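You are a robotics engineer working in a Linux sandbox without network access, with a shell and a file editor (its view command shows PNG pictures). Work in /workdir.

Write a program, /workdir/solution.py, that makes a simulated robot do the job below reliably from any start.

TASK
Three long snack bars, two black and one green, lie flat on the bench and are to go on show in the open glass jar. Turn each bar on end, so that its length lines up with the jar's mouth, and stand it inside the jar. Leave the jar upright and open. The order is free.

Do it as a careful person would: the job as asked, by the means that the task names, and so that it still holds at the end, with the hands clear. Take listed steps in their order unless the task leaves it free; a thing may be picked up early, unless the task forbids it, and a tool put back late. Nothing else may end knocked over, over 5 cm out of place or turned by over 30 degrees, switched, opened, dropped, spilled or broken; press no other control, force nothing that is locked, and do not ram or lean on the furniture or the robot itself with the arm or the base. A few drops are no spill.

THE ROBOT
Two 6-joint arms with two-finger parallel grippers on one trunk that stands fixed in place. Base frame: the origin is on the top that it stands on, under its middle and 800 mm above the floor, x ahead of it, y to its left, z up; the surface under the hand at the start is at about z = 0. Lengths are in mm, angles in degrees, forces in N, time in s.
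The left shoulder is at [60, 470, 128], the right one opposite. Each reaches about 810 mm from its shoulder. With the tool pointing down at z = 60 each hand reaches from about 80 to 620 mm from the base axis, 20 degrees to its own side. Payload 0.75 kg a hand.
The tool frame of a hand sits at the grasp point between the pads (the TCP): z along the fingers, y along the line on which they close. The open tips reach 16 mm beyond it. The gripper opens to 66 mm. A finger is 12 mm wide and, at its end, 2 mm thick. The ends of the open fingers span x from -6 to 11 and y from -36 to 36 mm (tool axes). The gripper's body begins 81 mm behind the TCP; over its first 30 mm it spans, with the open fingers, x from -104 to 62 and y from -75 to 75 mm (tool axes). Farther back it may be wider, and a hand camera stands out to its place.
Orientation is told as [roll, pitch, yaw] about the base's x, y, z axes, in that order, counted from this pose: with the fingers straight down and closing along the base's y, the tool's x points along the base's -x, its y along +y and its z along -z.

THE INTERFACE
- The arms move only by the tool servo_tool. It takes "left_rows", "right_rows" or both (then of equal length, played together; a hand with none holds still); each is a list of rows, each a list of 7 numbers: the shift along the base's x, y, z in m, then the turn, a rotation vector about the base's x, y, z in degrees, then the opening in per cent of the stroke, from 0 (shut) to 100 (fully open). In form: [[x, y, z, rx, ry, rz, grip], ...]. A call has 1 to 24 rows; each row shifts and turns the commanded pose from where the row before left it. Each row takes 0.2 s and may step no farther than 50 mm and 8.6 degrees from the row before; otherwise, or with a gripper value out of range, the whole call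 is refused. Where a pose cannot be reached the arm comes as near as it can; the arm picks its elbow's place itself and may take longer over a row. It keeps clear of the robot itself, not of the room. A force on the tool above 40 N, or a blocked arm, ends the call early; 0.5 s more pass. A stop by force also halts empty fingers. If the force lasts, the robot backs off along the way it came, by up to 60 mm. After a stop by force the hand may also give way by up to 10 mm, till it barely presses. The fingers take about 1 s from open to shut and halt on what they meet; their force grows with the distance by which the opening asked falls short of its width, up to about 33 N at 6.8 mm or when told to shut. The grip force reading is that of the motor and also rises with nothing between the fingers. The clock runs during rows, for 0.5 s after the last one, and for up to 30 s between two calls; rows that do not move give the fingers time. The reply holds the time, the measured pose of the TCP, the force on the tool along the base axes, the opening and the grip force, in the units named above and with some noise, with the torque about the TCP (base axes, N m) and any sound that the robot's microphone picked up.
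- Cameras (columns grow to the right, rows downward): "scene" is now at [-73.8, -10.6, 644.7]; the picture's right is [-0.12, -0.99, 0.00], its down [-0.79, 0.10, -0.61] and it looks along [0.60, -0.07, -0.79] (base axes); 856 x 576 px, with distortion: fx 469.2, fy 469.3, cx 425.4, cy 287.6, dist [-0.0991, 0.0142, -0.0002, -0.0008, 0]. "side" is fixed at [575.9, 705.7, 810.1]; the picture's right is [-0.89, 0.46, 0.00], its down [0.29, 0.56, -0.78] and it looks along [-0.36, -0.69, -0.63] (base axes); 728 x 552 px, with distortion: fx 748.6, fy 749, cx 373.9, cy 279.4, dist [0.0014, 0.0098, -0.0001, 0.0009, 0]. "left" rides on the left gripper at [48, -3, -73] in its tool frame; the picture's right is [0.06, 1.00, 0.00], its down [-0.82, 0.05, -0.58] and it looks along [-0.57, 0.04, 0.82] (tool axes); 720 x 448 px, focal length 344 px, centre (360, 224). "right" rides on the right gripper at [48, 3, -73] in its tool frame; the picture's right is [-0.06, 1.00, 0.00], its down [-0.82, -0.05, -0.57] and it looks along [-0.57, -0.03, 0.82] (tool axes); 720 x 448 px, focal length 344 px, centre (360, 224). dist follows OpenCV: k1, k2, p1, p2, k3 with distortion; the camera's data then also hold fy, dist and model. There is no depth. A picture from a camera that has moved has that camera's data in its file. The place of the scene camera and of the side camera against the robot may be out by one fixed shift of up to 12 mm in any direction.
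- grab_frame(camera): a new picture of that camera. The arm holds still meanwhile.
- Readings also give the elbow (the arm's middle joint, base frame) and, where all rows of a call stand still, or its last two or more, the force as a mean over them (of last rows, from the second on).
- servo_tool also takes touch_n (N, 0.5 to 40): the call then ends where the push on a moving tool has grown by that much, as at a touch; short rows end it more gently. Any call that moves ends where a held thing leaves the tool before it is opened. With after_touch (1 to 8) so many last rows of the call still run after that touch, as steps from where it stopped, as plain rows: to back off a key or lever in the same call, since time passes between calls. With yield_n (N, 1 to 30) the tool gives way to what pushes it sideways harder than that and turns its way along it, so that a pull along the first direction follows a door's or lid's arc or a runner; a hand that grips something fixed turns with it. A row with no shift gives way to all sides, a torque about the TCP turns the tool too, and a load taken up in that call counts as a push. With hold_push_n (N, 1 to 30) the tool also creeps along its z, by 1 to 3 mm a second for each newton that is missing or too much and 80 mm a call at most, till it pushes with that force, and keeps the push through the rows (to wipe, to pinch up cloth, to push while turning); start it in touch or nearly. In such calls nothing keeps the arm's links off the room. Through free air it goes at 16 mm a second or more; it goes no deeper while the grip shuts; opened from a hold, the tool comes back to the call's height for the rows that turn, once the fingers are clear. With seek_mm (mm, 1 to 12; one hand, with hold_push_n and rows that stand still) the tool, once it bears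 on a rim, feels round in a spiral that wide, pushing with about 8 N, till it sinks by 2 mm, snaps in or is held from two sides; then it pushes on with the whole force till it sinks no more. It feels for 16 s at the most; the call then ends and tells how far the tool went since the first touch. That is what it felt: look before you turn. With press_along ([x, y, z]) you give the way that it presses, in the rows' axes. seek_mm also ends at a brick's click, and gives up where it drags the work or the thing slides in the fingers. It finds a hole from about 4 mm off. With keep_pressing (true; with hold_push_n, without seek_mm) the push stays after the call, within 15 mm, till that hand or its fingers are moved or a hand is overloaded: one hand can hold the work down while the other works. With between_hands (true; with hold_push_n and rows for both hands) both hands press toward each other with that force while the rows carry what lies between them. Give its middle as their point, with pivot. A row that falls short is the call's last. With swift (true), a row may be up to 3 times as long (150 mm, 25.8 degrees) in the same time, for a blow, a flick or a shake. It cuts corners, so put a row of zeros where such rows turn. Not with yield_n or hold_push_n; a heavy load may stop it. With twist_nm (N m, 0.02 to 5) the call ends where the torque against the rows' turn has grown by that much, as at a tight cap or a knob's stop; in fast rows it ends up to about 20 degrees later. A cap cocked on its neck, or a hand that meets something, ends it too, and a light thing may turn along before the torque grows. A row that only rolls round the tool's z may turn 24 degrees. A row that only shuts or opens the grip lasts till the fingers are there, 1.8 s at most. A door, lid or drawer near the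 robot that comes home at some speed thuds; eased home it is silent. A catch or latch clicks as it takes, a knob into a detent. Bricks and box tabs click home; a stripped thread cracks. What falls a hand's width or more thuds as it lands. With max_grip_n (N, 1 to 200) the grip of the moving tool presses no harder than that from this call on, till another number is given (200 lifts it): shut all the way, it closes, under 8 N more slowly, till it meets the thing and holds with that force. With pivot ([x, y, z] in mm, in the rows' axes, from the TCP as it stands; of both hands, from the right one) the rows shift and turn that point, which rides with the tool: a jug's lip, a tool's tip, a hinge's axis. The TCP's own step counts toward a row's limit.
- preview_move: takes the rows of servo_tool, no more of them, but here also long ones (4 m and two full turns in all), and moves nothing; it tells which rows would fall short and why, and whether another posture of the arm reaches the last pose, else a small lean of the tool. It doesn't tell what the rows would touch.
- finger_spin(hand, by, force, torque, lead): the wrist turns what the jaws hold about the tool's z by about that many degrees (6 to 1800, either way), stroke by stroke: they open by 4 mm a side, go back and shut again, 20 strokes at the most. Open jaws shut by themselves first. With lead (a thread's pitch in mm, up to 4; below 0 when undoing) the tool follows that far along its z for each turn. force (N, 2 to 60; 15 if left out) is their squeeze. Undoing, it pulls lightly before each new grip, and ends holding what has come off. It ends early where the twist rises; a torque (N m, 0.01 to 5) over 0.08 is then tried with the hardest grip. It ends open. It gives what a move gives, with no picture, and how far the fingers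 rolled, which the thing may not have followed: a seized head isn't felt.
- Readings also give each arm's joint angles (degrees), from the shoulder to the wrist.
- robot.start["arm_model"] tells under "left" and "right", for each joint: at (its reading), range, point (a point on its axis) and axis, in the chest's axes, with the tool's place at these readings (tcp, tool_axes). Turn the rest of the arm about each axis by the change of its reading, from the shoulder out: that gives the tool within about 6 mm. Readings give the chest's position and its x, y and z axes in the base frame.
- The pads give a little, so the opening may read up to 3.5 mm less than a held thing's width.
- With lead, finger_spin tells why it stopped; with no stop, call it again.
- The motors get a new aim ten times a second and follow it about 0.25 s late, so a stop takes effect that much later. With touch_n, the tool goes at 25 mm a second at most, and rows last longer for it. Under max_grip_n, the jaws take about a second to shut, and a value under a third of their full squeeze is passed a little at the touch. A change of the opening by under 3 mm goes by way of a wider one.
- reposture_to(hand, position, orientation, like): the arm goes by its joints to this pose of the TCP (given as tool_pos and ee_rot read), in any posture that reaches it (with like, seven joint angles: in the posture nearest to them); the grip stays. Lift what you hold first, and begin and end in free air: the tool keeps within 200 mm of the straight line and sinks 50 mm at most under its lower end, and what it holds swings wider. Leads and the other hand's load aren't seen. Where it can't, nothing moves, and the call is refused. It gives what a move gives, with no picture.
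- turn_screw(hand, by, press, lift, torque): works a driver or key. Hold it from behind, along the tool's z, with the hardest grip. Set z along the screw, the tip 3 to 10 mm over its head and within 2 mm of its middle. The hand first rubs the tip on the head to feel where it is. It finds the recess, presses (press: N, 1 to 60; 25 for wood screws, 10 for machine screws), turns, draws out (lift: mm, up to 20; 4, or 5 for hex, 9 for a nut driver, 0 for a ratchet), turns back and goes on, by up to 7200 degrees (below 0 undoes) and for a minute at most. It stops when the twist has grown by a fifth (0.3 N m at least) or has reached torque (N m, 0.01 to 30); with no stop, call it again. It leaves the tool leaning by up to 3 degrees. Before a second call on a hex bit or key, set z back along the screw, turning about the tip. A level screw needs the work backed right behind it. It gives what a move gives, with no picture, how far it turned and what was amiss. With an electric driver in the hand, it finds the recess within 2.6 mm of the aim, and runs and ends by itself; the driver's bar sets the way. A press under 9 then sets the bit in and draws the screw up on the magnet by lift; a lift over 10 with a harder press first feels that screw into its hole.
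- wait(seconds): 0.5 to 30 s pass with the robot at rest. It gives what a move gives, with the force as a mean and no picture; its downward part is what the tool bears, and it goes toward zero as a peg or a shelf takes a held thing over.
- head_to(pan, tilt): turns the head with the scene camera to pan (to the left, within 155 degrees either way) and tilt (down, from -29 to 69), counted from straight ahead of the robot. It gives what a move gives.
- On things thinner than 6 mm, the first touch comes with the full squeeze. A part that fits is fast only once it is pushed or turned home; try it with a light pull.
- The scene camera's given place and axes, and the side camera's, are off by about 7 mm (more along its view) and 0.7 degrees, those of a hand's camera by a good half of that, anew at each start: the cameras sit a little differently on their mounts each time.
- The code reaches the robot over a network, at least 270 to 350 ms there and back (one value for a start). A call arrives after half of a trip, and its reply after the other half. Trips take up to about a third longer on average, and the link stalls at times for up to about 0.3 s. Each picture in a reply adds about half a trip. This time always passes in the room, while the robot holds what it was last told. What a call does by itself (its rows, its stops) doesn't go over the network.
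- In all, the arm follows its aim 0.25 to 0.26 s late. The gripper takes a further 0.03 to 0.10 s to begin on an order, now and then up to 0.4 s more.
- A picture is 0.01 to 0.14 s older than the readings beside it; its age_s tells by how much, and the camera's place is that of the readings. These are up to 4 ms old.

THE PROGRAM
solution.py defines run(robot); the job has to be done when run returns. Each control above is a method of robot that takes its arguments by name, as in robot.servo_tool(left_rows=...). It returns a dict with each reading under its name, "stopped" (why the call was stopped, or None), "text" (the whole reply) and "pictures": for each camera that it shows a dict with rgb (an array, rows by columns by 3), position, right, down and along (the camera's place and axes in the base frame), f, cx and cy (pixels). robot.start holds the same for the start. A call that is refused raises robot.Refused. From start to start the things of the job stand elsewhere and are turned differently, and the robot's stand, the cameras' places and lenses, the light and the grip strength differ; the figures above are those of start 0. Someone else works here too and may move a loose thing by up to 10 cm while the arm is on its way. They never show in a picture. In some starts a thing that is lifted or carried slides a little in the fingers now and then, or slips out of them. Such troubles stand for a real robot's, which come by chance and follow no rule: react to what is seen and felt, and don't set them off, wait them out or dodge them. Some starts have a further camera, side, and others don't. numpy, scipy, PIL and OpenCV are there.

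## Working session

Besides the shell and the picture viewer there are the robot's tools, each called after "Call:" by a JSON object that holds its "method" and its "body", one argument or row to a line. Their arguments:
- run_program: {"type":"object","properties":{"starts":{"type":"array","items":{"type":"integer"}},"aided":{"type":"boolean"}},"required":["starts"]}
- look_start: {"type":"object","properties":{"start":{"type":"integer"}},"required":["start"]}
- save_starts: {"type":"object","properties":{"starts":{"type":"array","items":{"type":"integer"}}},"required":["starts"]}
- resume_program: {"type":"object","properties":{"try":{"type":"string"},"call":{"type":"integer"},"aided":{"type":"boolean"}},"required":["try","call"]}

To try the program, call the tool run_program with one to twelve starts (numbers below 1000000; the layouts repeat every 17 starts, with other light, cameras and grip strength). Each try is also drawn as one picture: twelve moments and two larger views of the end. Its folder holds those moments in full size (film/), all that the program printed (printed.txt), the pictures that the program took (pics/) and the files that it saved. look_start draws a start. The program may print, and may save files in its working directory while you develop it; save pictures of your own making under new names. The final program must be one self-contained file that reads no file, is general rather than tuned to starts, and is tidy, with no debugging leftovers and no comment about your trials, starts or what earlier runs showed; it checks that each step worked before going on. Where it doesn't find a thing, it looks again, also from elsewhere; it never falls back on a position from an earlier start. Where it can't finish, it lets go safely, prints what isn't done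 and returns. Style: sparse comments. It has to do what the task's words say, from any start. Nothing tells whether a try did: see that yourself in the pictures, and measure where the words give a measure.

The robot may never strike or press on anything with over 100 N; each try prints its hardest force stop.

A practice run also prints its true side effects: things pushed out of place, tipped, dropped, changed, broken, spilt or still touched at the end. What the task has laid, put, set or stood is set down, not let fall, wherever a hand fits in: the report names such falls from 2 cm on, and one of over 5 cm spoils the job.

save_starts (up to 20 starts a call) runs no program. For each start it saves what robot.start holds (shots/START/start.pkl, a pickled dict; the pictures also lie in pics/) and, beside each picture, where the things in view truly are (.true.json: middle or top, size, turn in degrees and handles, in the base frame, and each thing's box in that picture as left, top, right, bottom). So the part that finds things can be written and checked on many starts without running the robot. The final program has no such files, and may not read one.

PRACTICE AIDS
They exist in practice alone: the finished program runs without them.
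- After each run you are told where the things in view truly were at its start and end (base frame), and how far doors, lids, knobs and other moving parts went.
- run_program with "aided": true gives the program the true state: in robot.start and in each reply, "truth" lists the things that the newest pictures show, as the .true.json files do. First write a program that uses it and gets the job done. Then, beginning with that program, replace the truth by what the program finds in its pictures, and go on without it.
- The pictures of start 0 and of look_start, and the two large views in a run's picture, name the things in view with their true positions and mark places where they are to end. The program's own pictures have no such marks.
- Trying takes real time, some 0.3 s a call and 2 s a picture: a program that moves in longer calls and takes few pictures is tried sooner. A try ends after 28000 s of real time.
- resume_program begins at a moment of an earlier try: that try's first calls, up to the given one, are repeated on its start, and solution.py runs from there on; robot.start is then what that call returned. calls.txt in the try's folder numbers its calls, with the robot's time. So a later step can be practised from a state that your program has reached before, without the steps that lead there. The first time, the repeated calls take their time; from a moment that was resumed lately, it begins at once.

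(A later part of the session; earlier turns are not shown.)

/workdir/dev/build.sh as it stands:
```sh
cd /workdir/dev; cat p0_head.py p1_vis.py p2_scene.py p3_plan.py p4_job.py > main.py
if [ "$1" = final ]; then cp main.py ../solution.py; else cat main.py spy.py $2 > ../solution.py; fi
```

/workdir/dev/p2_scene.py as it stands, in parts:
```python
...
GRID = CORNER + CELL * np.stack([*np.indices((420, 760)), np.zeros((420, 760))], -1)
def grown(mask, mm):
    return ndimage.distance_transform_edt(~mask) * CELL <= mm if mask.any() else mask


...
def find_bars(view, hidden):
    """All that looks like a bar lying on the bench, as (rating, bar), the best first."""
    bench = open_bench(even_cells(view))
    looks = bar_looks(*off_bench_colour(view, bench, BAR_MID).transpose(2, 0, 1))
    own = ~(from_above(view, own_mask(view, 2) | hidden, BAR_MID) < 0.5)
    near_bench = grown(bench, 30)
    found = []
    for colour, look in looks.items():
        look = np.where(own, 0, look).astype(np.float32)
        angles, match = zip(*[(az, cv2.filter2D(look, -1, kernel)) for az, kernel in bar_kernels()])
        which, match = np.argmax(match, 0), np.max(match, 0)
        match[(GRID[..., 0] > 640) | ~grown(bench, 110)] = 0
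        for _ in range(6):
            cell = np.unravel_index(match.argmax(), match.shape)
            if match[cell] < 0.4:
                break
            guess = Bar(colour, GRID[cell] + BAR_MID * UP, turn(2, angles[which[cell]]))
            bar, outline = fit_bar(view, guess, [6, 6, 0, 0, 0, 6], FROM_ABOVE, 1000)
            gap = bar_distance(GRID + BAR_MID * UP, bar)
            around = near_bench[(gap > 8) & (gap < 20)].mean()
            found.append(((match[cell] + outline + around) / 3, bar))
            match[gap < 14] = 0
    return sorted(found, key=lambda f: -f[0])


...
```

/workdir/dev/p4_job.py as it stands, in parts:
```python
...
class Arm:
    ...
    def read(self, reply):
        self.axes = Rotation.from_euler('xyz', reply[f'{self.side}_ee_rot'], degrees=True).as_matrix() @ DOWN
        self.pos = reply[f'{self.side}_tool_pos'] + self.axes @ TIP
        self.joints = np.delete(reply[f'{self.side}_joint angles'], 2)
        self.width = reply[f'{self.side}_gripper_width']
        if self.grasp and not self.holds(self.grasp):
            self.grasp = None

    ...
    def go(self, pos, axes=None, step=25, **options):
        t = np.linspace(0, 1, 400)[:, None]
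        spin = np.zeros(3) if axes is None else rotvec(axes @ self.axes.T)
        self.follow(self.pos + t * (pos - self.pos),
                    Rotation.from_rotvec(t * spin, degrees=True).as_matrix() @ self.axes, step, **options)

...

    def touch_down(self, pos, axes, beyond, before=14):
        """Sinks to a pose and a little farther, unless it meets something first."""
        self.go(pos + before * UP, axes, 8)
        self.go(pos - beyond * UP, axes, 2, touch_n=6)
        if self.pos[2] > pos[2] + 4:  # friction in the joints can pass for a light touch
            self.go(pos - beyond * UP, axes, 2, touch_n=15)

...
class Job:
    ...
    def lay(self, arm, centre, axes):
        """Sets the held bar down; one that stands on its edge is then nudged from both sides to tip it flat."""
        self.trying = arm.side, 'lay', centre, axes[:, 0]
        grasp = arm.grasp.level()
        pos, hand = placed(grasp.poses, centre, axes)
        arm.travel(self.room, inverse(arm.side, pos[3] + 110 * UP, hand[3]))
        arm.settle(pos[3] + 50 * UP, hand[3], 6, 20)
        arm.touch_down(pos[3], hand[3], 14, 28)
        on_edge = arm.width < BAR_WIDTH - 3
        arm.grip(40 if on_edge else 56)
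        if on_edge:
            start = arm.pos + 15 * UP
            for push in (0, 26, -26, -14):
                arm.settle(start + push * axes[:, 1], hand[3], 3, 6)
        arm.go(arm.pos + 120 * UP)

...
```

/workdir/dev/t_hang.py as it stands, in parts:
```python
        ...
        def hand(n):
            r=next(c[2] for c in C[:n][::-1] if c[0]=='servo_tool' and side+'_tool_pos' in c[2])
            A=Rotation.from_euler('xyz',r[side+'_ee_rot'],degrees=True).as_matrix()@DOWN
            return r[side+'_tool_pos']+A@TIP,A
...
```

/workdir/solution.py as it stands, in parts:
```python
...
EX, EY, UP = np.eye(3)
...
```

```bash
cd /workdir/dev; grep -v -E "find_| lean|truth" ../runs/033_start2005/out.txt | cut -c1-150 | sed 's/\[(\[.*//' 
```

```text
[3] SURVEY [178.  283.9   0. ] [('b', 412, 103, 91), ('b', 163, 130, 154), ('g', 241, 435, 38)] inside 0
[3] TAKE left black [163. 130.] -26
[7]   fit_bar [-11.   15.3 -13.9] [5.5 8.5 3.2] 0.95 
[10]   fit_bar [ 3.7 -3.3  5. ] [-0.3 -4.1 -0.2] 0.91 
[12]   grip 0 33.1 [115.3 159.3   2.5] [-1.3, -0.7, 5.0]
[13] STAND left 270.0
[16]   droop 0.0
[16]   fit_jar [14.7  1.2 13.6] 0.67 
[19]   fit_jar [-2.7 -4.4 -0.8] 0.59 
[22]   fit_jar [-1.6  0.7 -2.5] 0.46 
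[24]   fit_jar [-0.9  0.5 -1.4] 0.44 
[27]   released from 
[27]   grip 39.0 34.8 [175.  242.3 130.4] [4.0, 2.9, 11.0]
[31]   fit_jar [4.3 0.4 2.7] 0.56 
[31]   contents {'black': 0.19, 'green': 0.0}
[33] SURVEY [174.7 283.    0. ] [('b', 412, 103, 91), ('g', 241, 435, 38)] inside 1
[33] TAKE left black [412. 103.] 91 0 -5 66.0
[37]   fit_bar [-4.3  4.5 -2.2] [1.4 0.4 0.4] 0.83 
[41] STOP touch
[43]   grip 0 33.2 [402.3  96.3   1.9] [-3.6, 0.3, 12.7]
[44] STOP stopped in row 6 (left hand): the held thing left the tool; the commanded pose is now the measured one
[44] PRINT the left arm stopped: stopped in row 6 (left hand): the held thing left the tool; the commanded pose is now the measured one
[47] SURVEY [174.9 283.1   0. ] [('b', 402, 110, 104), ('g', 241, 435, 38)] inside 1
[47] TAKE left black [402. 110.] -76
[51]   fit_bar [-4.  18.1  5.8] [-1.   0.4  5.1] 1.05 
[54]   fit_bar [ 0.8 -2.6 -1.7] [ 0.2 -1.  -1. ] 1.07 
[57]   grip 0 33.2 [398.4 164.   11. ] [-3.3, -0.2, 3.0]
[58] STOP stopped in row 6 (left hand): the held thing left the tool; the commanded pose is now the measured one
[58] PRINT the left arm stopped: stopped in row 6 (left hand): the held thing left the tool; the commanded pose is now the measured one
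[61] SURVEY [174.7 283.1   0. ] [('b', 394, 111, 107), ('g', 241, 435, 38)] inside 1
[61] TAKE left black [394. 111.] -73
[65]   fit_bar [-4.4 18.3  5.8] [-0.7  0.3  4.7] 1.06 
[68]   fit_bar [-0.  -2.3 -3.1] [-0.9 -0.5 -0.8] 1.08 
[71]   grip 0 32.7 [388.1 166.5   8.9] [-0.2, 1.3, 1.8]
[72] STAND left 270.0
[76]   droop 0.0
[76]   fit_jar [10.4 -0.  13.7] 0.66 
[78]   fit_jar [ 0.5 -2.6 -2.6] 0.65 
[80]   fit_jar [-2.2  1.  -6.8] 0.37 
[82]   fit_jar [12.9  6.5  6.1] 0.16 
[82] PRINT the jar is not where it was
[85] SURVEY [174.7 283.    0. ] [('g', 241, 435, 38), ('b', -116, 332, 90)] inside 1
[85] STAND left 270.0
[88]   droop -4.0
[88]   fit_jar [16.7 -0.3 -4.8] 0.33 
[90]   fit_jar [-6.2 -2.5 15.3] 0.67 
[92]   fit_jar [ 1.4  0.5 -0.3] 0.69 
[94]   fit_jar [-1.5  0.8  0.6] 0.7 
[97]   fit_jar [-1.6 -2.  -4.2] 0.49 
[100]   released from 
[100]   grip 39.0 38.8 [170.6 260.8 141.6] [2.3, 1.7, 6.4]
[104]   fit_jar [4.6 5.4 4.5] 0.63 
[104]   contents {'black': 0.211, 'green': 0.0}
[106] SURVEY [174.1 282.3   0. ] [('g', 241, 435, 38)] inside 2
[106] TAKE left green [241. 435.] -142 -22 -5 66.0
[110]   fit_bar [ 3.9  6.1 -3.9] [ 0.9 -6.6 -0. ] 0.6 
[113] STOP stopped in row 2 (left hand): the force on the tool passed its limit at 40 N (the readings are from after the stop); the commanded pose is 
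[114] STOP touch
[115]   grip 0 0.0 [263.7 441.   19.3] [0.2, 1.9, 0.0]
[117] PRINT the fingers missed the green bar
[120] SURVEY [173.3 283.    0. ] [('g', 282, 473, 39)] inside 2
[120] TAKE left green [282. 473.] 39 0 -5 66.0
[124]   fit_bar [-3.8 -7.  -0.5] [-4.   1.3  0.3] 0.78 
[127] STOP touch
[128]   grip 0 33.4 [283.3 465.2   2.2] [6.3, 0.8, 1.2]
[129] LAY [370. 320.  10.] 75
[134] STOP touch
[138] SURVEY [173.4 284.1   0. ] [('g', 372, 326, 74)] inside 2
[138] TAKE left green [372. 326.] 74
[142]   fit_bar [ -0.3  13.1 -12.4] [2.4 4.7 2.5] 1.09 
[145]   fit_bar [ 1.1 -2.4  4. ] [-1.2 -2.6 -0.3] 1.12 
[149]   grip 0 33.2 [349.6 283.4  -0. ] [-5.5, 8.5, 4.2]
[150] STAND left 270.0
[153]   droop 0.0
[153]   fit_jar [13.2  3.  13.1] 0.46 
[155]   fit_jar [-0.9 -3.4 -2. ] 0.44 
[157]   fit_jar [-1.5  1.2  0.2] 0.69 
[160]   fit_jar [-0.8 -1.2 -2.1] 0.59 
[163]   released from 
[163]   grip 39.0 39.4 [173.8 281.8 153.1] [2.5, -0.2, 6.1]
[167]   fit_jar [1.7 3.5 5.7] 0.65 
[167]   contents {'black': 0.176, 'green': 0.188}
[169] SURVEY [172.1 283.4   0. ] [] inside 3
[169] END real 794 sim [516.1]
```

```bash
cd /workdir/dev; python - <<'EOF'
s=open('p4_job.py').read()
for a,b in (("def touch_down(self, pos, axes, beyond, before=14):","def touch_down(self, pos, axes, beyond):"),
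            ("self.go(pos + before * UP, axes, 8)","self.go(pos + 28 * UP, axes, 8)"),
            ("arm.touch_down(pos[3], hand[3], 14, 28)","arm.touch_down(pos[3], hand[3], 14)")):
    assert a in s; s=s.replace(a,b)
open('p4_job.py','w').write(s)
s=open('p2_scene.py').read()
a="match[(GRID[..., 0] > 640) | ~grown(bench, 110)] = 0"; assert a in s
open('p2_scene.py','w').write(s.replace(a,"match[(GRID[..., 0] < -70) | (GRID[..., 0] > 640) | ~grown(bench, 110)] = 0"))
EOF
sh build.sh final; awk 'length>120' ../solution.py; python fake.py 1; cp ../solution.py final_v2.py
```

```text
1 OK 570 13 l:b S220 r:b(0,-5,66) >[ 290. -120.]@75 l:b S220 l:g(22,-25,52) >[290. 200.]@0 l:g S220
```

Call:
{"method": "run_program", "body": {
  "starts": [2009,2010,2011,2012,2013,2014,2015,2016]
}}

```text
start 2009: the program ran to its end; ended at 481 s after 169 calls; force stops 0; side effects: none; picture: runs/034_start2009/film.png
truly, at the start (base frame, mm): sesame bar middle [126.0, -337.0, 10.0], turned 52.0 degrees; glass storage jar middle [206.0, -105.0, 82.0], turned 22.0 degrees; pea stick pack middle [313.0, 64.0, 10.0], turned -147.0 degrees; sesame bar middle [342.0, -365.0, 10.0], turned 147.0 degrees; spray bottle trigger middle [403.0, 750.0, 225.0], turned to -0.0 degrees (shut 0.0, open 20.0); sweet scoop middle [300.0, 411.0, 21.0], turned 2.0 degrees; green tub lid middle [230.0, 276.0, 64.0], turned -90.0 degrees; purple tub lid middle [370.0, 276.0, 64.0], turned -90.0 degrees; tongs middle [326.0, 590.0, 15.0], turned 0.0 degrees; tub with the green lid middle [230.0, 276.0, 33.0], turned -90.0 degrees; tub with the purple lid middle [370.0, 276.0, 33.0], turned -90.0 degrees; spray bottle middle [440.0, 750.0, 135.0], turned 0.0 degrees;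 shop scale middle [370.0, -630.0, 210.0], turned -90.0 degrees; steel mixing bowl middle [580.0, 306.0, 40.0], turned -90.0 degrees; top drawer middle [241.0, 548.0, -112.0], slid to 0.0 (shut 0.0, open 695.0)
truly, at the end (base frame, mm): sesame bar middle [236.0, -106.0, 67.0], turned -92.0 degrees; glass storage jar middle [205.0, -106.0, 82.0], turned 22.0 degrees; pea stick pack middle [216.0, -106.0, 67.0], turned -92.0 degrees; sesame bar middle [196.0, -108.0, 67.0], turned 88.0 degrees; shop scale middle [370.0, -630.0, 210.0], turned -90.0 degrees; spray bottle trigger middle [403.0, 750.0, 225.0], turned to -0.0 degrees (shut 0.0, open 20.0); sweet scoop middle [300.0, 411.0, 21.0], turned 2.0 degrees; green tub lid middle [230.0, 276.0, 64.0], turned -90.0 degrees; purple tub lid middle [370.0, 276.0, 64.0], turned -90.0 degrees; tongs middle [326.0, 590.0, 15.0], turned 0.0 degrees; tub with the green lid middle [230.0, 276.0, 33.0], turned -90.0 degrees; tub with the purple lid middle [370.0, 276.0, 33.0], turned -90.0 degrees; spray bottle middle [440.0, 750.0, 135.0], turned 0.0 degrees
truly, parts that move: spray bottle trigger turns from 0 (shut) to 20 (open) degrees: -0 at the start, -0 to -0 on the way, -0 at the end; top drawer slides from 0 (shut) to 695 (open) mm: 0 at the start, 0 to 0 on the way, 0 at the end; shop scale tare button slides from 0 (shut) to 2 (open) mm: -0 at the start, -0 to -0 on the way, -0 at the end
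the black bar is not where it was
the right arm stopped: stopped in row 6 (right hand): the held thing left the tool; the commanded pose is now the measured one

start 2010: the program ran to its end; ended at 388 s after 142 calls; force stops 0; side effects: none; picture: runs/034_start2010/film.png
truly, at the start (base frame, mm): sesame bar middle [176.0, -141.0, 10.0], turned 120.0 degrees; glass storage jar middle [320.0, -23.0, 82.0], turned -117.0 degrees; pea stick pack middle [278.0, 184.0, 10.0], turned -151.0 degrees; sesame bar middle [415.0, -388.0, 10.0], turned 76.0 degrees; purple tub lid middle [370.0, 367.0, 64.0], turned -90.0 degrees; green tub lid middle [230.0, 367.0, 64.0], turned -90.0 degrees; stock card middle [586.0, 530.0, 430.0], turned -90.0 degrees; sweet scoop middle [300.0, 502.0, 21.0], turned 2.0 degrees; ink pad middle [606.0, 375.0, 438.0], turned -90.0 degrees; tub with the purple lid middle [370.0, 367.0, 33.0], turned -90.0 degrees; tub with the green lid middle [230.0, 367.0, 33.0], turned -90.0 degrees; tongs middle [326.0, 590.0, 15.0], turned 0.0 degrees; spray bottle middle [440.0, 750.0, 135.0], turned 0.0 degrees; rubber stamp middle [606.0, 680.0, 469.0], turned -90.0 degrees; steel mixing bowl middle [580.0, 397.0, 40.0], turned -90.0 degrees; tub with the white lid middle [606.0, 220.0, 463.0], turned -90.0 degrees
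truly, at the end (base frame, mm): sesame bar middle [329.0, -25.0, 67.0], turned -89.0 degrees; glass storage jar middle [318.0, -25.0, 82.0], turned -117.0 degrees; pea stick pack middle [308.0, -25.0, 67.0], turned -90.0 degrees; sesame bar middle [349.0, -26.0, 67.0], turned -90.0 degrees; stock card middle [586.0, 530.0, 430.0], turned -90.0 degrees; ink pad middle [606.0, 375.0, 438.0], turned -90.0 degrees; purple tub lid middle [370.0, 367.0, 64.0], turned -90.0 degrees; green tub lid middle [230.0, 367.0, 64.0], turned -90.0 degrees; shop scale middle [370.0, -630.0, 210.0], turned -90.0 degrees; sweet scoop middle [300.0, 502.0, 21.0], turned 2.0 degrees; tub with the purple lid middle [370.0, 367.0, 33.0], turned -90.0 degrees; tub with the green lid middle [230.0, 367.0, 33.0], turned -90.0 degrees; tongs middle [326.0, 590.0, 15.0], turned 0.0 degrees; shop scale tare button middle [226.0, -690.0, 64.0], slid to -0.0 (shut 0.0, open 2.0); rubber stamp middle [606.0, 680.0, 469.0], turned -90.0 degrees; tub with the white lid middle [606.0, 220.0, 463.0], turned -90.0 degrees
truly, parts that move: shop scale tare button slides from 0 (shut) to 2 (open) mm: -0 at the start, -0 to -0 on the way, -0 at the end; spray bottle trigger turns from 0 (shut) to 20 (open) degrees: -0 at the start, -0 to -0 on the way, -0 at the end; top drawer slides from 0 (shut) to 695 (open) mm: 0 at the start, 0 to 0 on the way, 0 at the end; second drawer slides from 0 (shut) to 695 (open) mm: 0 at the start, 0 to 0 on the way, 0 at the end
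the black bar is not where it was

start 2011: the program ran to its end; ended at 440 s after 153 calls; force stops 0; side effects: none; picture: runs/034_start2011/film.png
truly, at the start (base frame, mm): sesame bar middle [351.0, -113.0, 10.0], turned 156.0 degrees; glass storage jar middle [191.0, -20.0, 82.0], turned -6.0 degrees; pea stick pack middle [369.0, 246.0, 10.0], turned -70.0 degrees; sesame bar middle [407.0, -261.0, 10.0], turned -168.0 degrees; purple tub lid middle [370.0, 412.0, 64.0], turned -90.0 degrees; green tub lid middle [230.0, 412.0, 64.0], turned -90.0 degrees; ink pad middle [606.0, 425.0, 438.0], turned -90.0 degrees; tub with the purple lid middle [370.0, 412.0, 33.0], turned -90.0 degrees; tub with the green lid middle [230.0, 412.0, 33.0], turned -90.0 degrees; stock card middle [586.0, 580.0, 430.0], turned -90.0 degrees; sweet scoop middle [300.0, 547.0, 21.0], turned 2.0 degrees; tongs middle [326.0, 640.0, 15.0], turned 0.0 degrees; spray bottle trigger middle [404.0, 800.0, 225.0], turned to -0.0 degrees (shut 0.0, open 20.0); tub with the white lid middle [606.0, 270.0, 463.0], turned -90.0 degrees; steel mixing bowl middle [580.0, 442.0, 40.0], turned -90.0 degrees; white tub lid middle [606.0, 270.0, 494.0], turned -90.0 degrees
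truly, at the end (base frame, mm): sesame bar middle [215.0, -7.0, 66.0], turned -63.0 degrees; glass storage jar middle [193.0, -23.0, 82.0], turned -10.0 degrees; pea stick pack middle [174.0, -30.0, 64.0], turned 115.0 degrees; sesame bar middle [192.0, -16.0, 64.0], turned 117.0 degrees; ink pad middle [606.0, 425.0, 438.0], turned -90.0 degrees; shop scale middle [370.0, -580.0, 210.0], turned -90.0 degrees; stock card middle [586.0, 580.0, 430.0], turned -90.0 degrees; purple tub lid middle [370.0, 412.0, 64.0], turned -90.0 degrees; green tub lid middle [230.0, 412.0, 64.0], turned -90.0 degrees; shop scale tare button middle [226.0, -640.0, 64.0], slid to -0.0 (shut 0.0, open 2.0); tub with the purple lid middle [370.0, 412.0, 33.0], turned -90.0 degrees; tub with the green lid middle [230.0, 412.0, 33.0], turned -90.0 degrees; sweet scoop middle [300.0, 547.0, 21.0], turned 2.0 degrees; tub with the white lid middle [606.0, 270.0, 463.0], turned -90.0 degrees; spray bottle trigger middle [404.0, 800.0, 225.0], turned to -0.0 degrees (shut 0.0, open 20.0); white tub lid middle [606.0, 270.0, 494.0], turned -90.0 degrees
truly, parts that move: spray bottle trigger turns from 0 (shut) to 20 (open) degrees: -0 at the start, -0 to -0 on the way, -0 at the end; shop scale tare button slides from 0 (shut) to 2 (open) mm: -0 at the start, -0 to -0 on the way, -0 at the end; top drawer slides from 0 (shut) to 695 (open) mm: 0 at the start, 0 to 0 on the way, 0 at the end
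the green bar is not where it was

start 2012: the program ran to its end; ended at 351 s after 129 calls; force stops 0; side effects: none; picture: runs/034_start2012/film.png
truly, at the start (base frame, mm): sesame bar middle [96.0, -187.0, 10.0], turned 89.0 degrees; glass storage jar middle [237.0, -28.0, 82.0], turned 117.0 degrees; pea stick pack middle [186.0, 197.0, 10.0], turned 6.0 degrees; sesame bar middle [460.0, -295.0, 10.0], turned 82.0 degrees; purple tub lid middle [370.0, 377.0, 64.0], turned -90.0 degrees; green tub lid middle [230.0, 377.0, 64.0], turned -90.0 degrees; stock card middle [586.0, 530.0, 430.0], turned -90.0 degrees; spray bottle trigger middle [403.0, 750.0, 225.0], turned to -0.0 degrees (shut 0.0, open 20.0); sweet scoop middle [300.0, 512.0, 21.0], turned 2.0 degrees; ink pad middle [606.0, 375.0, 438.0], turned -90.0 degrees; tub with the purple lid middle [370.0, 377.0, 33.0], turned -90.0 degrees; tub with the green lid middle [230.0, 377.0, 33.0], turned -90.0 degrees; tongs middle [326.0, 590.0, 15.0], turned 0.0 degrees; spray bottle middle [440.0, 750.0, 135.0], turned 0.0 degrees; rubber stamp middle [606.0, 680.0, 469.0], turned -90.0 degrees; steel mixing bowl middle [580.0, 407.0, 40.0], turned -90.0 degrees
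truly, at the end (base frame, mm): sesame bar middle [244.0, -31.0, 66.0], turned 88.0 degrees; glass storage jar middle [236.0, -32.0, 82.0], turned 118.0 degrees; pea stick pack middle [223.0, -33.0, 66.0], turned 88.0 degrees; sesame bar middle [264.0, -32.0, 66.0], turned -92.0 degrees; stock card middle [586.0, 530.0, 430.0], turned -90.0 degrees; ink pad middle [606.0, 375.0, 438.0], turned -90.0 degrees; purple tub lid middle [370.0, 377.0, 64.0], turned -90.0 degrees; green tub lid middle [230.0, 377.0, 64.0], turned -90.0 degrees; shop scale middle [370.0, -630.0, 210.0], turned -90.0 degrees; spray bottle trigger middle [403.0, 750.0, 225.0], turned to -0.0 degrees (shut 0.0, open 20.0); sweet scoop middle [300.0, 512.0, 21.0], turned 2.0 degrees; tub with the purple lid middle [370.0, 377.0, 33.0], turned -90.0 degrees; tub with the green lid middle [230.0, 377.0, 33.0], turned -90.0 degrees; tongs middle [326.0, 590.0, 15.0], turned 0.0 degrees; shop scale tare button middle [226.0, -690.0, 64.0], slid to -0.0 (shut 0.0, open 2.0); rubber stamp middle [606.0, 680.0, 469.0], turned -90.0 degrees
truly, parts that move: spray bottle trigger turns from 0 (shut) to 20 (open) degrees: -0 at the start, -0 to -0 on the way, -0 at the end; shop scale tare button slides from 0 (shut) to 2 (open) mm: -0 at the start, -0 to -0 on the way, -0 at the end; top drawer slides from 0 (shut) to 695 (open) mm: 0 at the start, 0 to 0 on the way, 0 at the end; second drawer slides from 0 (shut) to 695 (open) mm: 0 at the start, 0 to 0 on the way, 0 at the end

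start 2013: the program ran to its end; ended at 608 s after 211 calls; force stops 0; side effects: none; picture: runs/034_start2013/film.png
truly, at the start (base frame, mm): sesame bar middle [302.0, -176.0, 10.0], turned -82.0 degrees; glass storage jar middle [347.0, -39.0, 82.0], turned -15.0 degrees; pea stick pack middle [301.0, 180.0, 10.0], turned -45.0 degrees; sesame bar middle [322.0, -255.0, 10.0], turned 104.0 degrees; purple tub lid middle [370.0, 354.0, 64.0], turned -90.0 degrees; green tub lid middle [230.0, 354.0, 64.0], turned -90.0 degrees; ink pad middle [606.0, 475.0, 438.0], turned -90.0 degrees; sweet scoop middle [300.0, 489.0, 21.0], turned 2.0 degrees; tub with the purple lid middle [370.0, 354.0, 33.0], turned -90.0 degrees; tub with the green lid middle [230.0, 354.0, 33.0], turned -90.0 degrees; stock card middle [586.0, 630.0, 430.0], turned -90.0 degrees; tub with the white lid middle [606.0, 320.0, 463.0], turned -90.0 degrees; white tub lid middle [606.0, 320.0, 494.0], turned -90.0 degrees; tongs middle [326.0, 690.0, 15.0], turned 0.0 degrees; spray bottle trigger middle [404.0, 850.0, 225.0], turned to -0.0 degrees (shut 0.0, open 20.0); steel mixing bowl middle [580.0, 384.0, 40.0], turned -90.0 degrees
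truly, at the end (base frame, mm): sesame bar middle [373.0, -41.0, 66.0], turned 89.0 degrees; glass storage jar middle [344.0, -40.0, 82.0], turned -17.0 degrees; pea stick pack middle [316.0, -39.0, 66.0], turned 90.0 degrees; sesame bar middle [343.0, -32.0, 61.0], turned 89.0 degrees; shop scale middle [370.0, -530.0, 210.0], turned -90.0 degrees; purple tub lid middle [370.0, 354.0, 64.0], turned -90.0 degrees; shop scale tare button middle [226.0, -590.0, 64.0], slid to -0.0 (shut 0.0, open 2.0); green tub lid middle [230.0, 354.0, 64.0], turned -90.0 degrees; sweet scoop middle [300.0, 489.0, 21.0], turned 2.0 degrees; tub with the purple lid middle [370.0, 354.0, 33.0], turned -90.0 degrees; tub with the green lid middle [230.0, 354.0, 33.0], turned -90.0 degrees; power key of the label printer middle [280.0, -782.0, 89.0], slid to -0.0 (shut 0.0, open 2.0); tongs middle [326.0, 690.0, 15.0], turned 0.0 degrees; spray bottle trigger middle [404.0, 850.0, 225.0], turned to -0.0 degrees (shut 0.0, open 20.0); steel mixing bowl middle [580.0, 384.0, 40.0], turned -90.0 degrees; green sweets key of the label printer middle [280.0, -820.0, 89.0], slid to -0.0 (shut 0.0, open 2.0)
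truly, parts that move: spray bottle trigger turns from 0 (shut) to 20 (open) degrees: -0 at the start, -0 to -0 on the way, -0 at the end; shop scale tare button slides from 0 (shut) to 2 (open) mm: -0 at the start, -0 to -0 on the way, -0 at the end; power key of the label printer slides from 0 (shut) to 2 (open) mm: -0 at the start, -0 to -0 on the way, -0 at the end; lid of the label printer turns from 0 (shut) to 105 (open) degrees: -0 at the start, -0 to -0 on the way, -0 at the end; green sweets key of the label printer slides from 0 (shut) to 2 (open) mm: -0 at the start, -0 to -0 on the way, -0 at the end
the green bar is not where it was
the right arm stopped: stopped in row 6 (right hand): the held thing left the tool; the commanded pose is now the measured one
the black bar is not where it was
the black bar is not where it was

start 2014: the program ran to its end; ended at 541 s after 186 calls; force stops 0; side effects: none; picture: runs/034_start2014/film.png
truly, at the start (base frame, mm): sesame bar middle [148.0, -268.0, 10.0], turned -167.0 degrees; glass storage jar middle [263.0, -160.0, 82.0], turned 127.0 degrees; pea stick pack middle [245.0, 13.0, 10.0], turned 156.0 degrees; sesame bar middle [432.0, -349.0, 10.0], turned -98.0 degrees; sweet scoop middle [300.0, 396.0, 21.0], turned 2.0 degrees; ink pad middle [606.0, 375.0, 438.0], turned -90.0 degrees; tongs middle [326.0, 590.0, 15.0], turned 0.0 degrees; purple tub lid middle [370.0, 261.0, 64.0], turned -90.0 degrees; green tub lid middle [230.0, 261.0, 64.0], turned -90.0 degrees; shop scale middle [370.0, -630.0, 210.0], turned -90.0 degrees; tub with the purple lid middle [370.0, 261.0, 33.0], turned -90.0 degrees; tub with the green lid middle [230.0, 261.0, 33.0], turned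 -90.0 degrees; spray bottle middle [440.0, 750.0, 135.0], turned 0.0 degrees; shop scale tare button middle [226.0, -690.0, 64.0], slid to -0.0 (shut 0.0, open 2.0); tub with the white lid middle [606.0, 220.0, 463.0], turned -90.0 degrees; white tub lid middle [606.0, 220.0, 494.0], turned -90.0 degrees
truly, at the end (base frame, mm): sesame bar middle [271.0, -165.0, 67.0], turned 87.0 degrees; glass storage jar middle [262.0, -165.0, 82.0], turned 125.0 degrees; pea stick pack middle [250.0, -158.0, 67.0], turned -99.0 degrees; sesame bar middle [291.0, -165.0, 67.0], turned 87.0 degrees; ink pad middle [606.0, 375.0, 438.0], turned -90.0 degrees; shop scale middle [370.0, -630.0, 210.0], turned -90.0 degrees; sweet scoop middle [300.0, 396.0, 21.0], turned 2.0 degrees; shop scale tare button middle [226.0, -690.0, 64.0], slid to -0.0 (shut 0.0, open 2.0); purple tub lid middle [370.0, 261.0, 64.0], turned -90.0 degrees; green tub lid middle [230.0, 261.0, 64.0], turned -90.0 degrees; tongs middle [326.0, 590.0, 15.0], turned 0.0 degrees; tub with the white lid middle [606.0, 220.0, 463.0], turned -90.0 degrees; tub with the purple lid middle [370.0, 261.0, 33.0], turned -90.0 degrees; tub with the green lid middle [230.0, 261.0, 33.0], turned -90.0 degrees; white tub lid middle [606.0, 220.0, 494.0], turned -90.0 degrees; spray bottle middle [440.0, 750.0, 135.0], turned 0.0 degrees
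truly, parts that move: shop scale tare button slides from 0 (shut) to 2 (open) mm: -0 at the start, -0 to -0 on the way, -0 at the end; top drawer slides from 0 (shut) to 695 (open) mm: 0 at the start, 0 to 0 on the way, 0 at the end; spray bottle trigger turns from 0 (shut) to 20 (open) degrees: -0 at the start, -0 to -0 on the way, -0 at the end
the right arm does not get where it should
the right arm does not get where it should

start 2015: the program ran to its end; ended at 520 s after 171 calls; force stops 0; side effects: none; picture: runs/034_start2015/film.png
truly, at the start (base frame, mm): sesame bar middle [187.0, -222.0, 10.0], turned 98.0 degrees; glass storage jar middle [213.0, -105.0, 82.0], turned 18.0 degrees; pea stick pack middle [394.0, 85.0, 10.0], turned 109.0 degrees; sesame bar middle [390.0, -298.0, 10.0], turned -86.0 degrees; sweet scoop middle [300.0, 413.0, 21.0], turned 2.0 degrees; purple tub lid middle [370.0, 278.0, 64.0], turned -90.0 degrees; green tub lid middle [230.0, 278.0, 64.0], turned -90.0 degrees; tongs middle [326.0, 640.0, 15.0], turned 0.0 degrees; spray bottle trigger middle [404.0, 800.0, 225.0], turned to -0.0 degrees (shut 0.0, open 20.0); tub with the purple lid middle [370.0, 278.0, 33.0], turned -90.0 degrees; tub with the green lid middle [230.0, 278.0, 33.0], turned -90.0 degrees; shop scale middle [370.0, -580.0, 210.0], turned -90.0 degrees; spray bottle middle [440.0, 800.0, 135.0], turned 0.0 degrees; steel mixing bowl middle [580.0, 308.0, 40.0], turned -90.0 degrees; shop scale tare button middle [226.0, -640.0, 64.0], slid to -0.0 (shut 0.0, open 2.0)
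truly, at the end (base frame, mm): sesame bar middle [242.0, -110.0, 67.0], turned -91.0 degrees; glass storage jar middle [213.0, -109.0, 82.0], turned 18.0 degrees; pea stick pack middle [203.0, -90.0, 67.0], turned -110.0 degrees; sesame bar middle [221.0, -110.0, 66.0], turned 89.0 degrees; shop scale middle [370.0, -580.0, 210.0], turned -90.0 degrees; shop scale tare button middle [226.0, -640.0, 64.0], slid to -0.0 (shut 0.0, open 2.0); sweet scoop middle [300.0, 413.0, 21.0], turned 2.0 degrees; purple tub lid middle [370.0, 278.0, 64.0], turned -90.0 degrees; green tub lid middle [230.0, 278.0, 64.0], turned -90.0 degrees; spray bottle trigger middle [404.0, 800.0, 225.0], turned to -0.0 degrees (shut 0.0, open 20.0); tongs middle [326.0, 640.0, 15.0], turned 0.0 degrees; tub with the purple lid middle [370.0, 278.0, 33.0], turned -90.0 degrees; tub with the green lid middle [230.0, 278.0, 33.0], turned -90.0 degrees; power key of the label printer middle [280.0, -832.0, 89.0], slid to -0.0 (shut 0.0, open 2.0); spray bottle middle [440.0, 800.0, 135.0], turned 0.0 degrees
truly, parts that move: spray bottle trigger turns from 0 (shut) to 20 (open) degrees: -0 at the start, -0 to -0 on the way, -0 at the end; shop scale tare button slides from 0 (shut) to 2 (open) mm: -0 at the start, -0 to -0 on the way, -0 at the end; power key of the label printer slides from 0 (shut) to 2 (open) mm: -0 at the start, -0 to -0 on the way, -0 at the end
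the black bar is not where it was
the jar is not where it was
the jar is not where it was
the jar is not where it was

start 2016: the program ran to its end; ended at 381 s after 134 calls; force stops 0; side effects: none; picture: runs/034_start2016/film.png
truly, at the start (base frame, mm): sesame bar middle [80.0, 109.0, 10.0], turned 112.0 degrees; glass storage jar middle [148.0, 265.0, 82.0], turned -168.0 degrees; pea stick pack middle [241.0, 458.0, 10.0], turned -37.0 degrees; sesame bar middle [412.0, 42.0, 10.0], turned -8.0 degrees; power key of the label printer middle [280.0, -482.0, 89.0], slid to -0.0 (shut 0.0, open 2.0); green sweets key of the label printer middle [280.0, -520.0, 89.0], slid to -0.0 (shut 0.0, open 2.0); lid of the label printer middle [374.0, -520.0, 92.0], turned to -0.0 degrees (shut 0.0, open 105.0); purple sweets key of the label printer middle [280.0, -558.0, 89.0], slid to -0.0 (shut 0.0, open 2.0); label roll middle [372.0, -520.0, 61.0], turned -90.0 degrees; label printer middle [323.0, -520.0, 44.0], turned -90.0 degrees; shop scale tare button middle [226.0, -290.0, 64.0], slid to -0.0 (shut 0.0, open 2.0); shop scale middle [370.0, -230.0, 210.0], turned -90.0 degrees; lid middle [550.0, 320.0, 13.0], turned -90.0 degrees; label printer cord middle [609.0, -571.0, 24.0]
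truly, at the end (base frame, mm): sesame bar middle [145.0, 260.0, 67.0], turned -14.0 degrees; glass storage jar middle [147.0, 268.0, 82.0], turned -169.0 degrees; pea stick pack middle [165.0, 275.0, 69.0], turned -16.0 degrees; sesame bar middle [141.0, 240.0, 67.0], turned 166.0 degrees; power key of the label printer middle [280.0, -482.0, 89.0], slid to -0.0 (shut 0.0, open 2.0); green sweets key of the label printer middle [280.0, -520.0, 89.0], slid to -0.0 (shut 0.0, open 2.0); lid of the label printer middle [374.0, -520.0, 92.0], turned to -0.0 degrees (shut 0.0, open 105.0); purple sweets key of the label printer middle [280.0, -558.0, 89.0], slid to -0.0 (shut 0.0, open 2.0); label roll middle [372.0, -520.0, 61.0], turned -90.0 degrees; label printer middle [323.0, -520.0, 44.0], turned -90.0 degrees; shop scale tare button middle [226.0, -290.0, 64.0], slid to -0.0 (shut 0.0, open 2.0); shop scale middle [370.0, -230.0, 210.0], turned -90.0 degrees; tub with the white lid middle [606.0, 620.0, 463.0], turned -90.0 degrees; white tub lid middle [606.0, 620.0, 494.0], turned -90.0 degrees; purple tub lid middle [319.0, 730.0, 64.0], turned -90.0 degrees; green tub lid middle [179.0, 730.0, 64.0], turned -90.0 degrees
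truly, parts that move: power key of the label printer slides from 0 (shut) to 2 (open) mm: -0 at the start, -0 to -0 on the way, -0 at the end; green sweets key of the label printer slides from 0 (shut) to 2 (open) mm: -0 at the start, -0 to -0 on the way, -0 at the end; lid of the label printer turns from 0 (shut) to 105 (open) degrees: -0 at the start, -0 to -0 on the way, -0 at the end; purple sweets key of the label printer slides from 0 (shut) to 2 (open) mm: -0 at the start, -0 to -0 on the way, -0 at the end; shop scale tare button slides from 0 (shut) to 2 (open) mm: -0 at the start, -0 to -0 on the way, -0 at the end; left bench cupboard door turns from 0 (shut) to 108 (open) degrees: 0 at the start, 0 to 0 on the way, 0 at the end
```

```bash
cd /workdir/dev; cmp ../solution.py final_v2.py && echo same; for r in 2015 2013; do ls ../runs/034_start$r/pics/*.png | xargs -n1 basename | sed 's/.png//;s/_right/r/;s/_left/l/;s/_scene/S/' | tr '\n' ' '; echo; done
```

```text
same
000l 000r 000S 000_side 003S 009r 013r 017S 023r 026r 035r 039r 044r 048r 057r 061S 066r 070r 080r 083r 087r 090r 095S 100r 105r 109r 112r 119r 123S 130l 148S 152r 156r 163r 167S 171r 176r 179S 183r 187r 190r 194r 202r 205S 
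000l 000r 000S 000_side 003S 009r 011r 023r 027r 031r 036r 045r 049S 056r 060S 065r 083S 088r 090r 098S 103r 106S 111r 114r 118S 123r 152S 156r 160r 170r 172r 174r 179r 186r 190S 194l 210S 214r 217r 225r 230r 234r 237r 244r 248S 
```

```bash
cd /workdir; cmp solution.py dev/final_v2.py && echo same; wc solution.py; ls runs | tail -10; cat runs/034_start2015/printed.txt
```

```text
same
 1230  7293 57986 solution.py
033_start2002
033_start2005
034_start2009
034_start2010
034_start2011
034_start2012
034_start2013
034_start2014
034_start2015
034_start2016
the black bar is not where it was
the jar is not where it was
the jar is not where it was
the jar is not where it was
```

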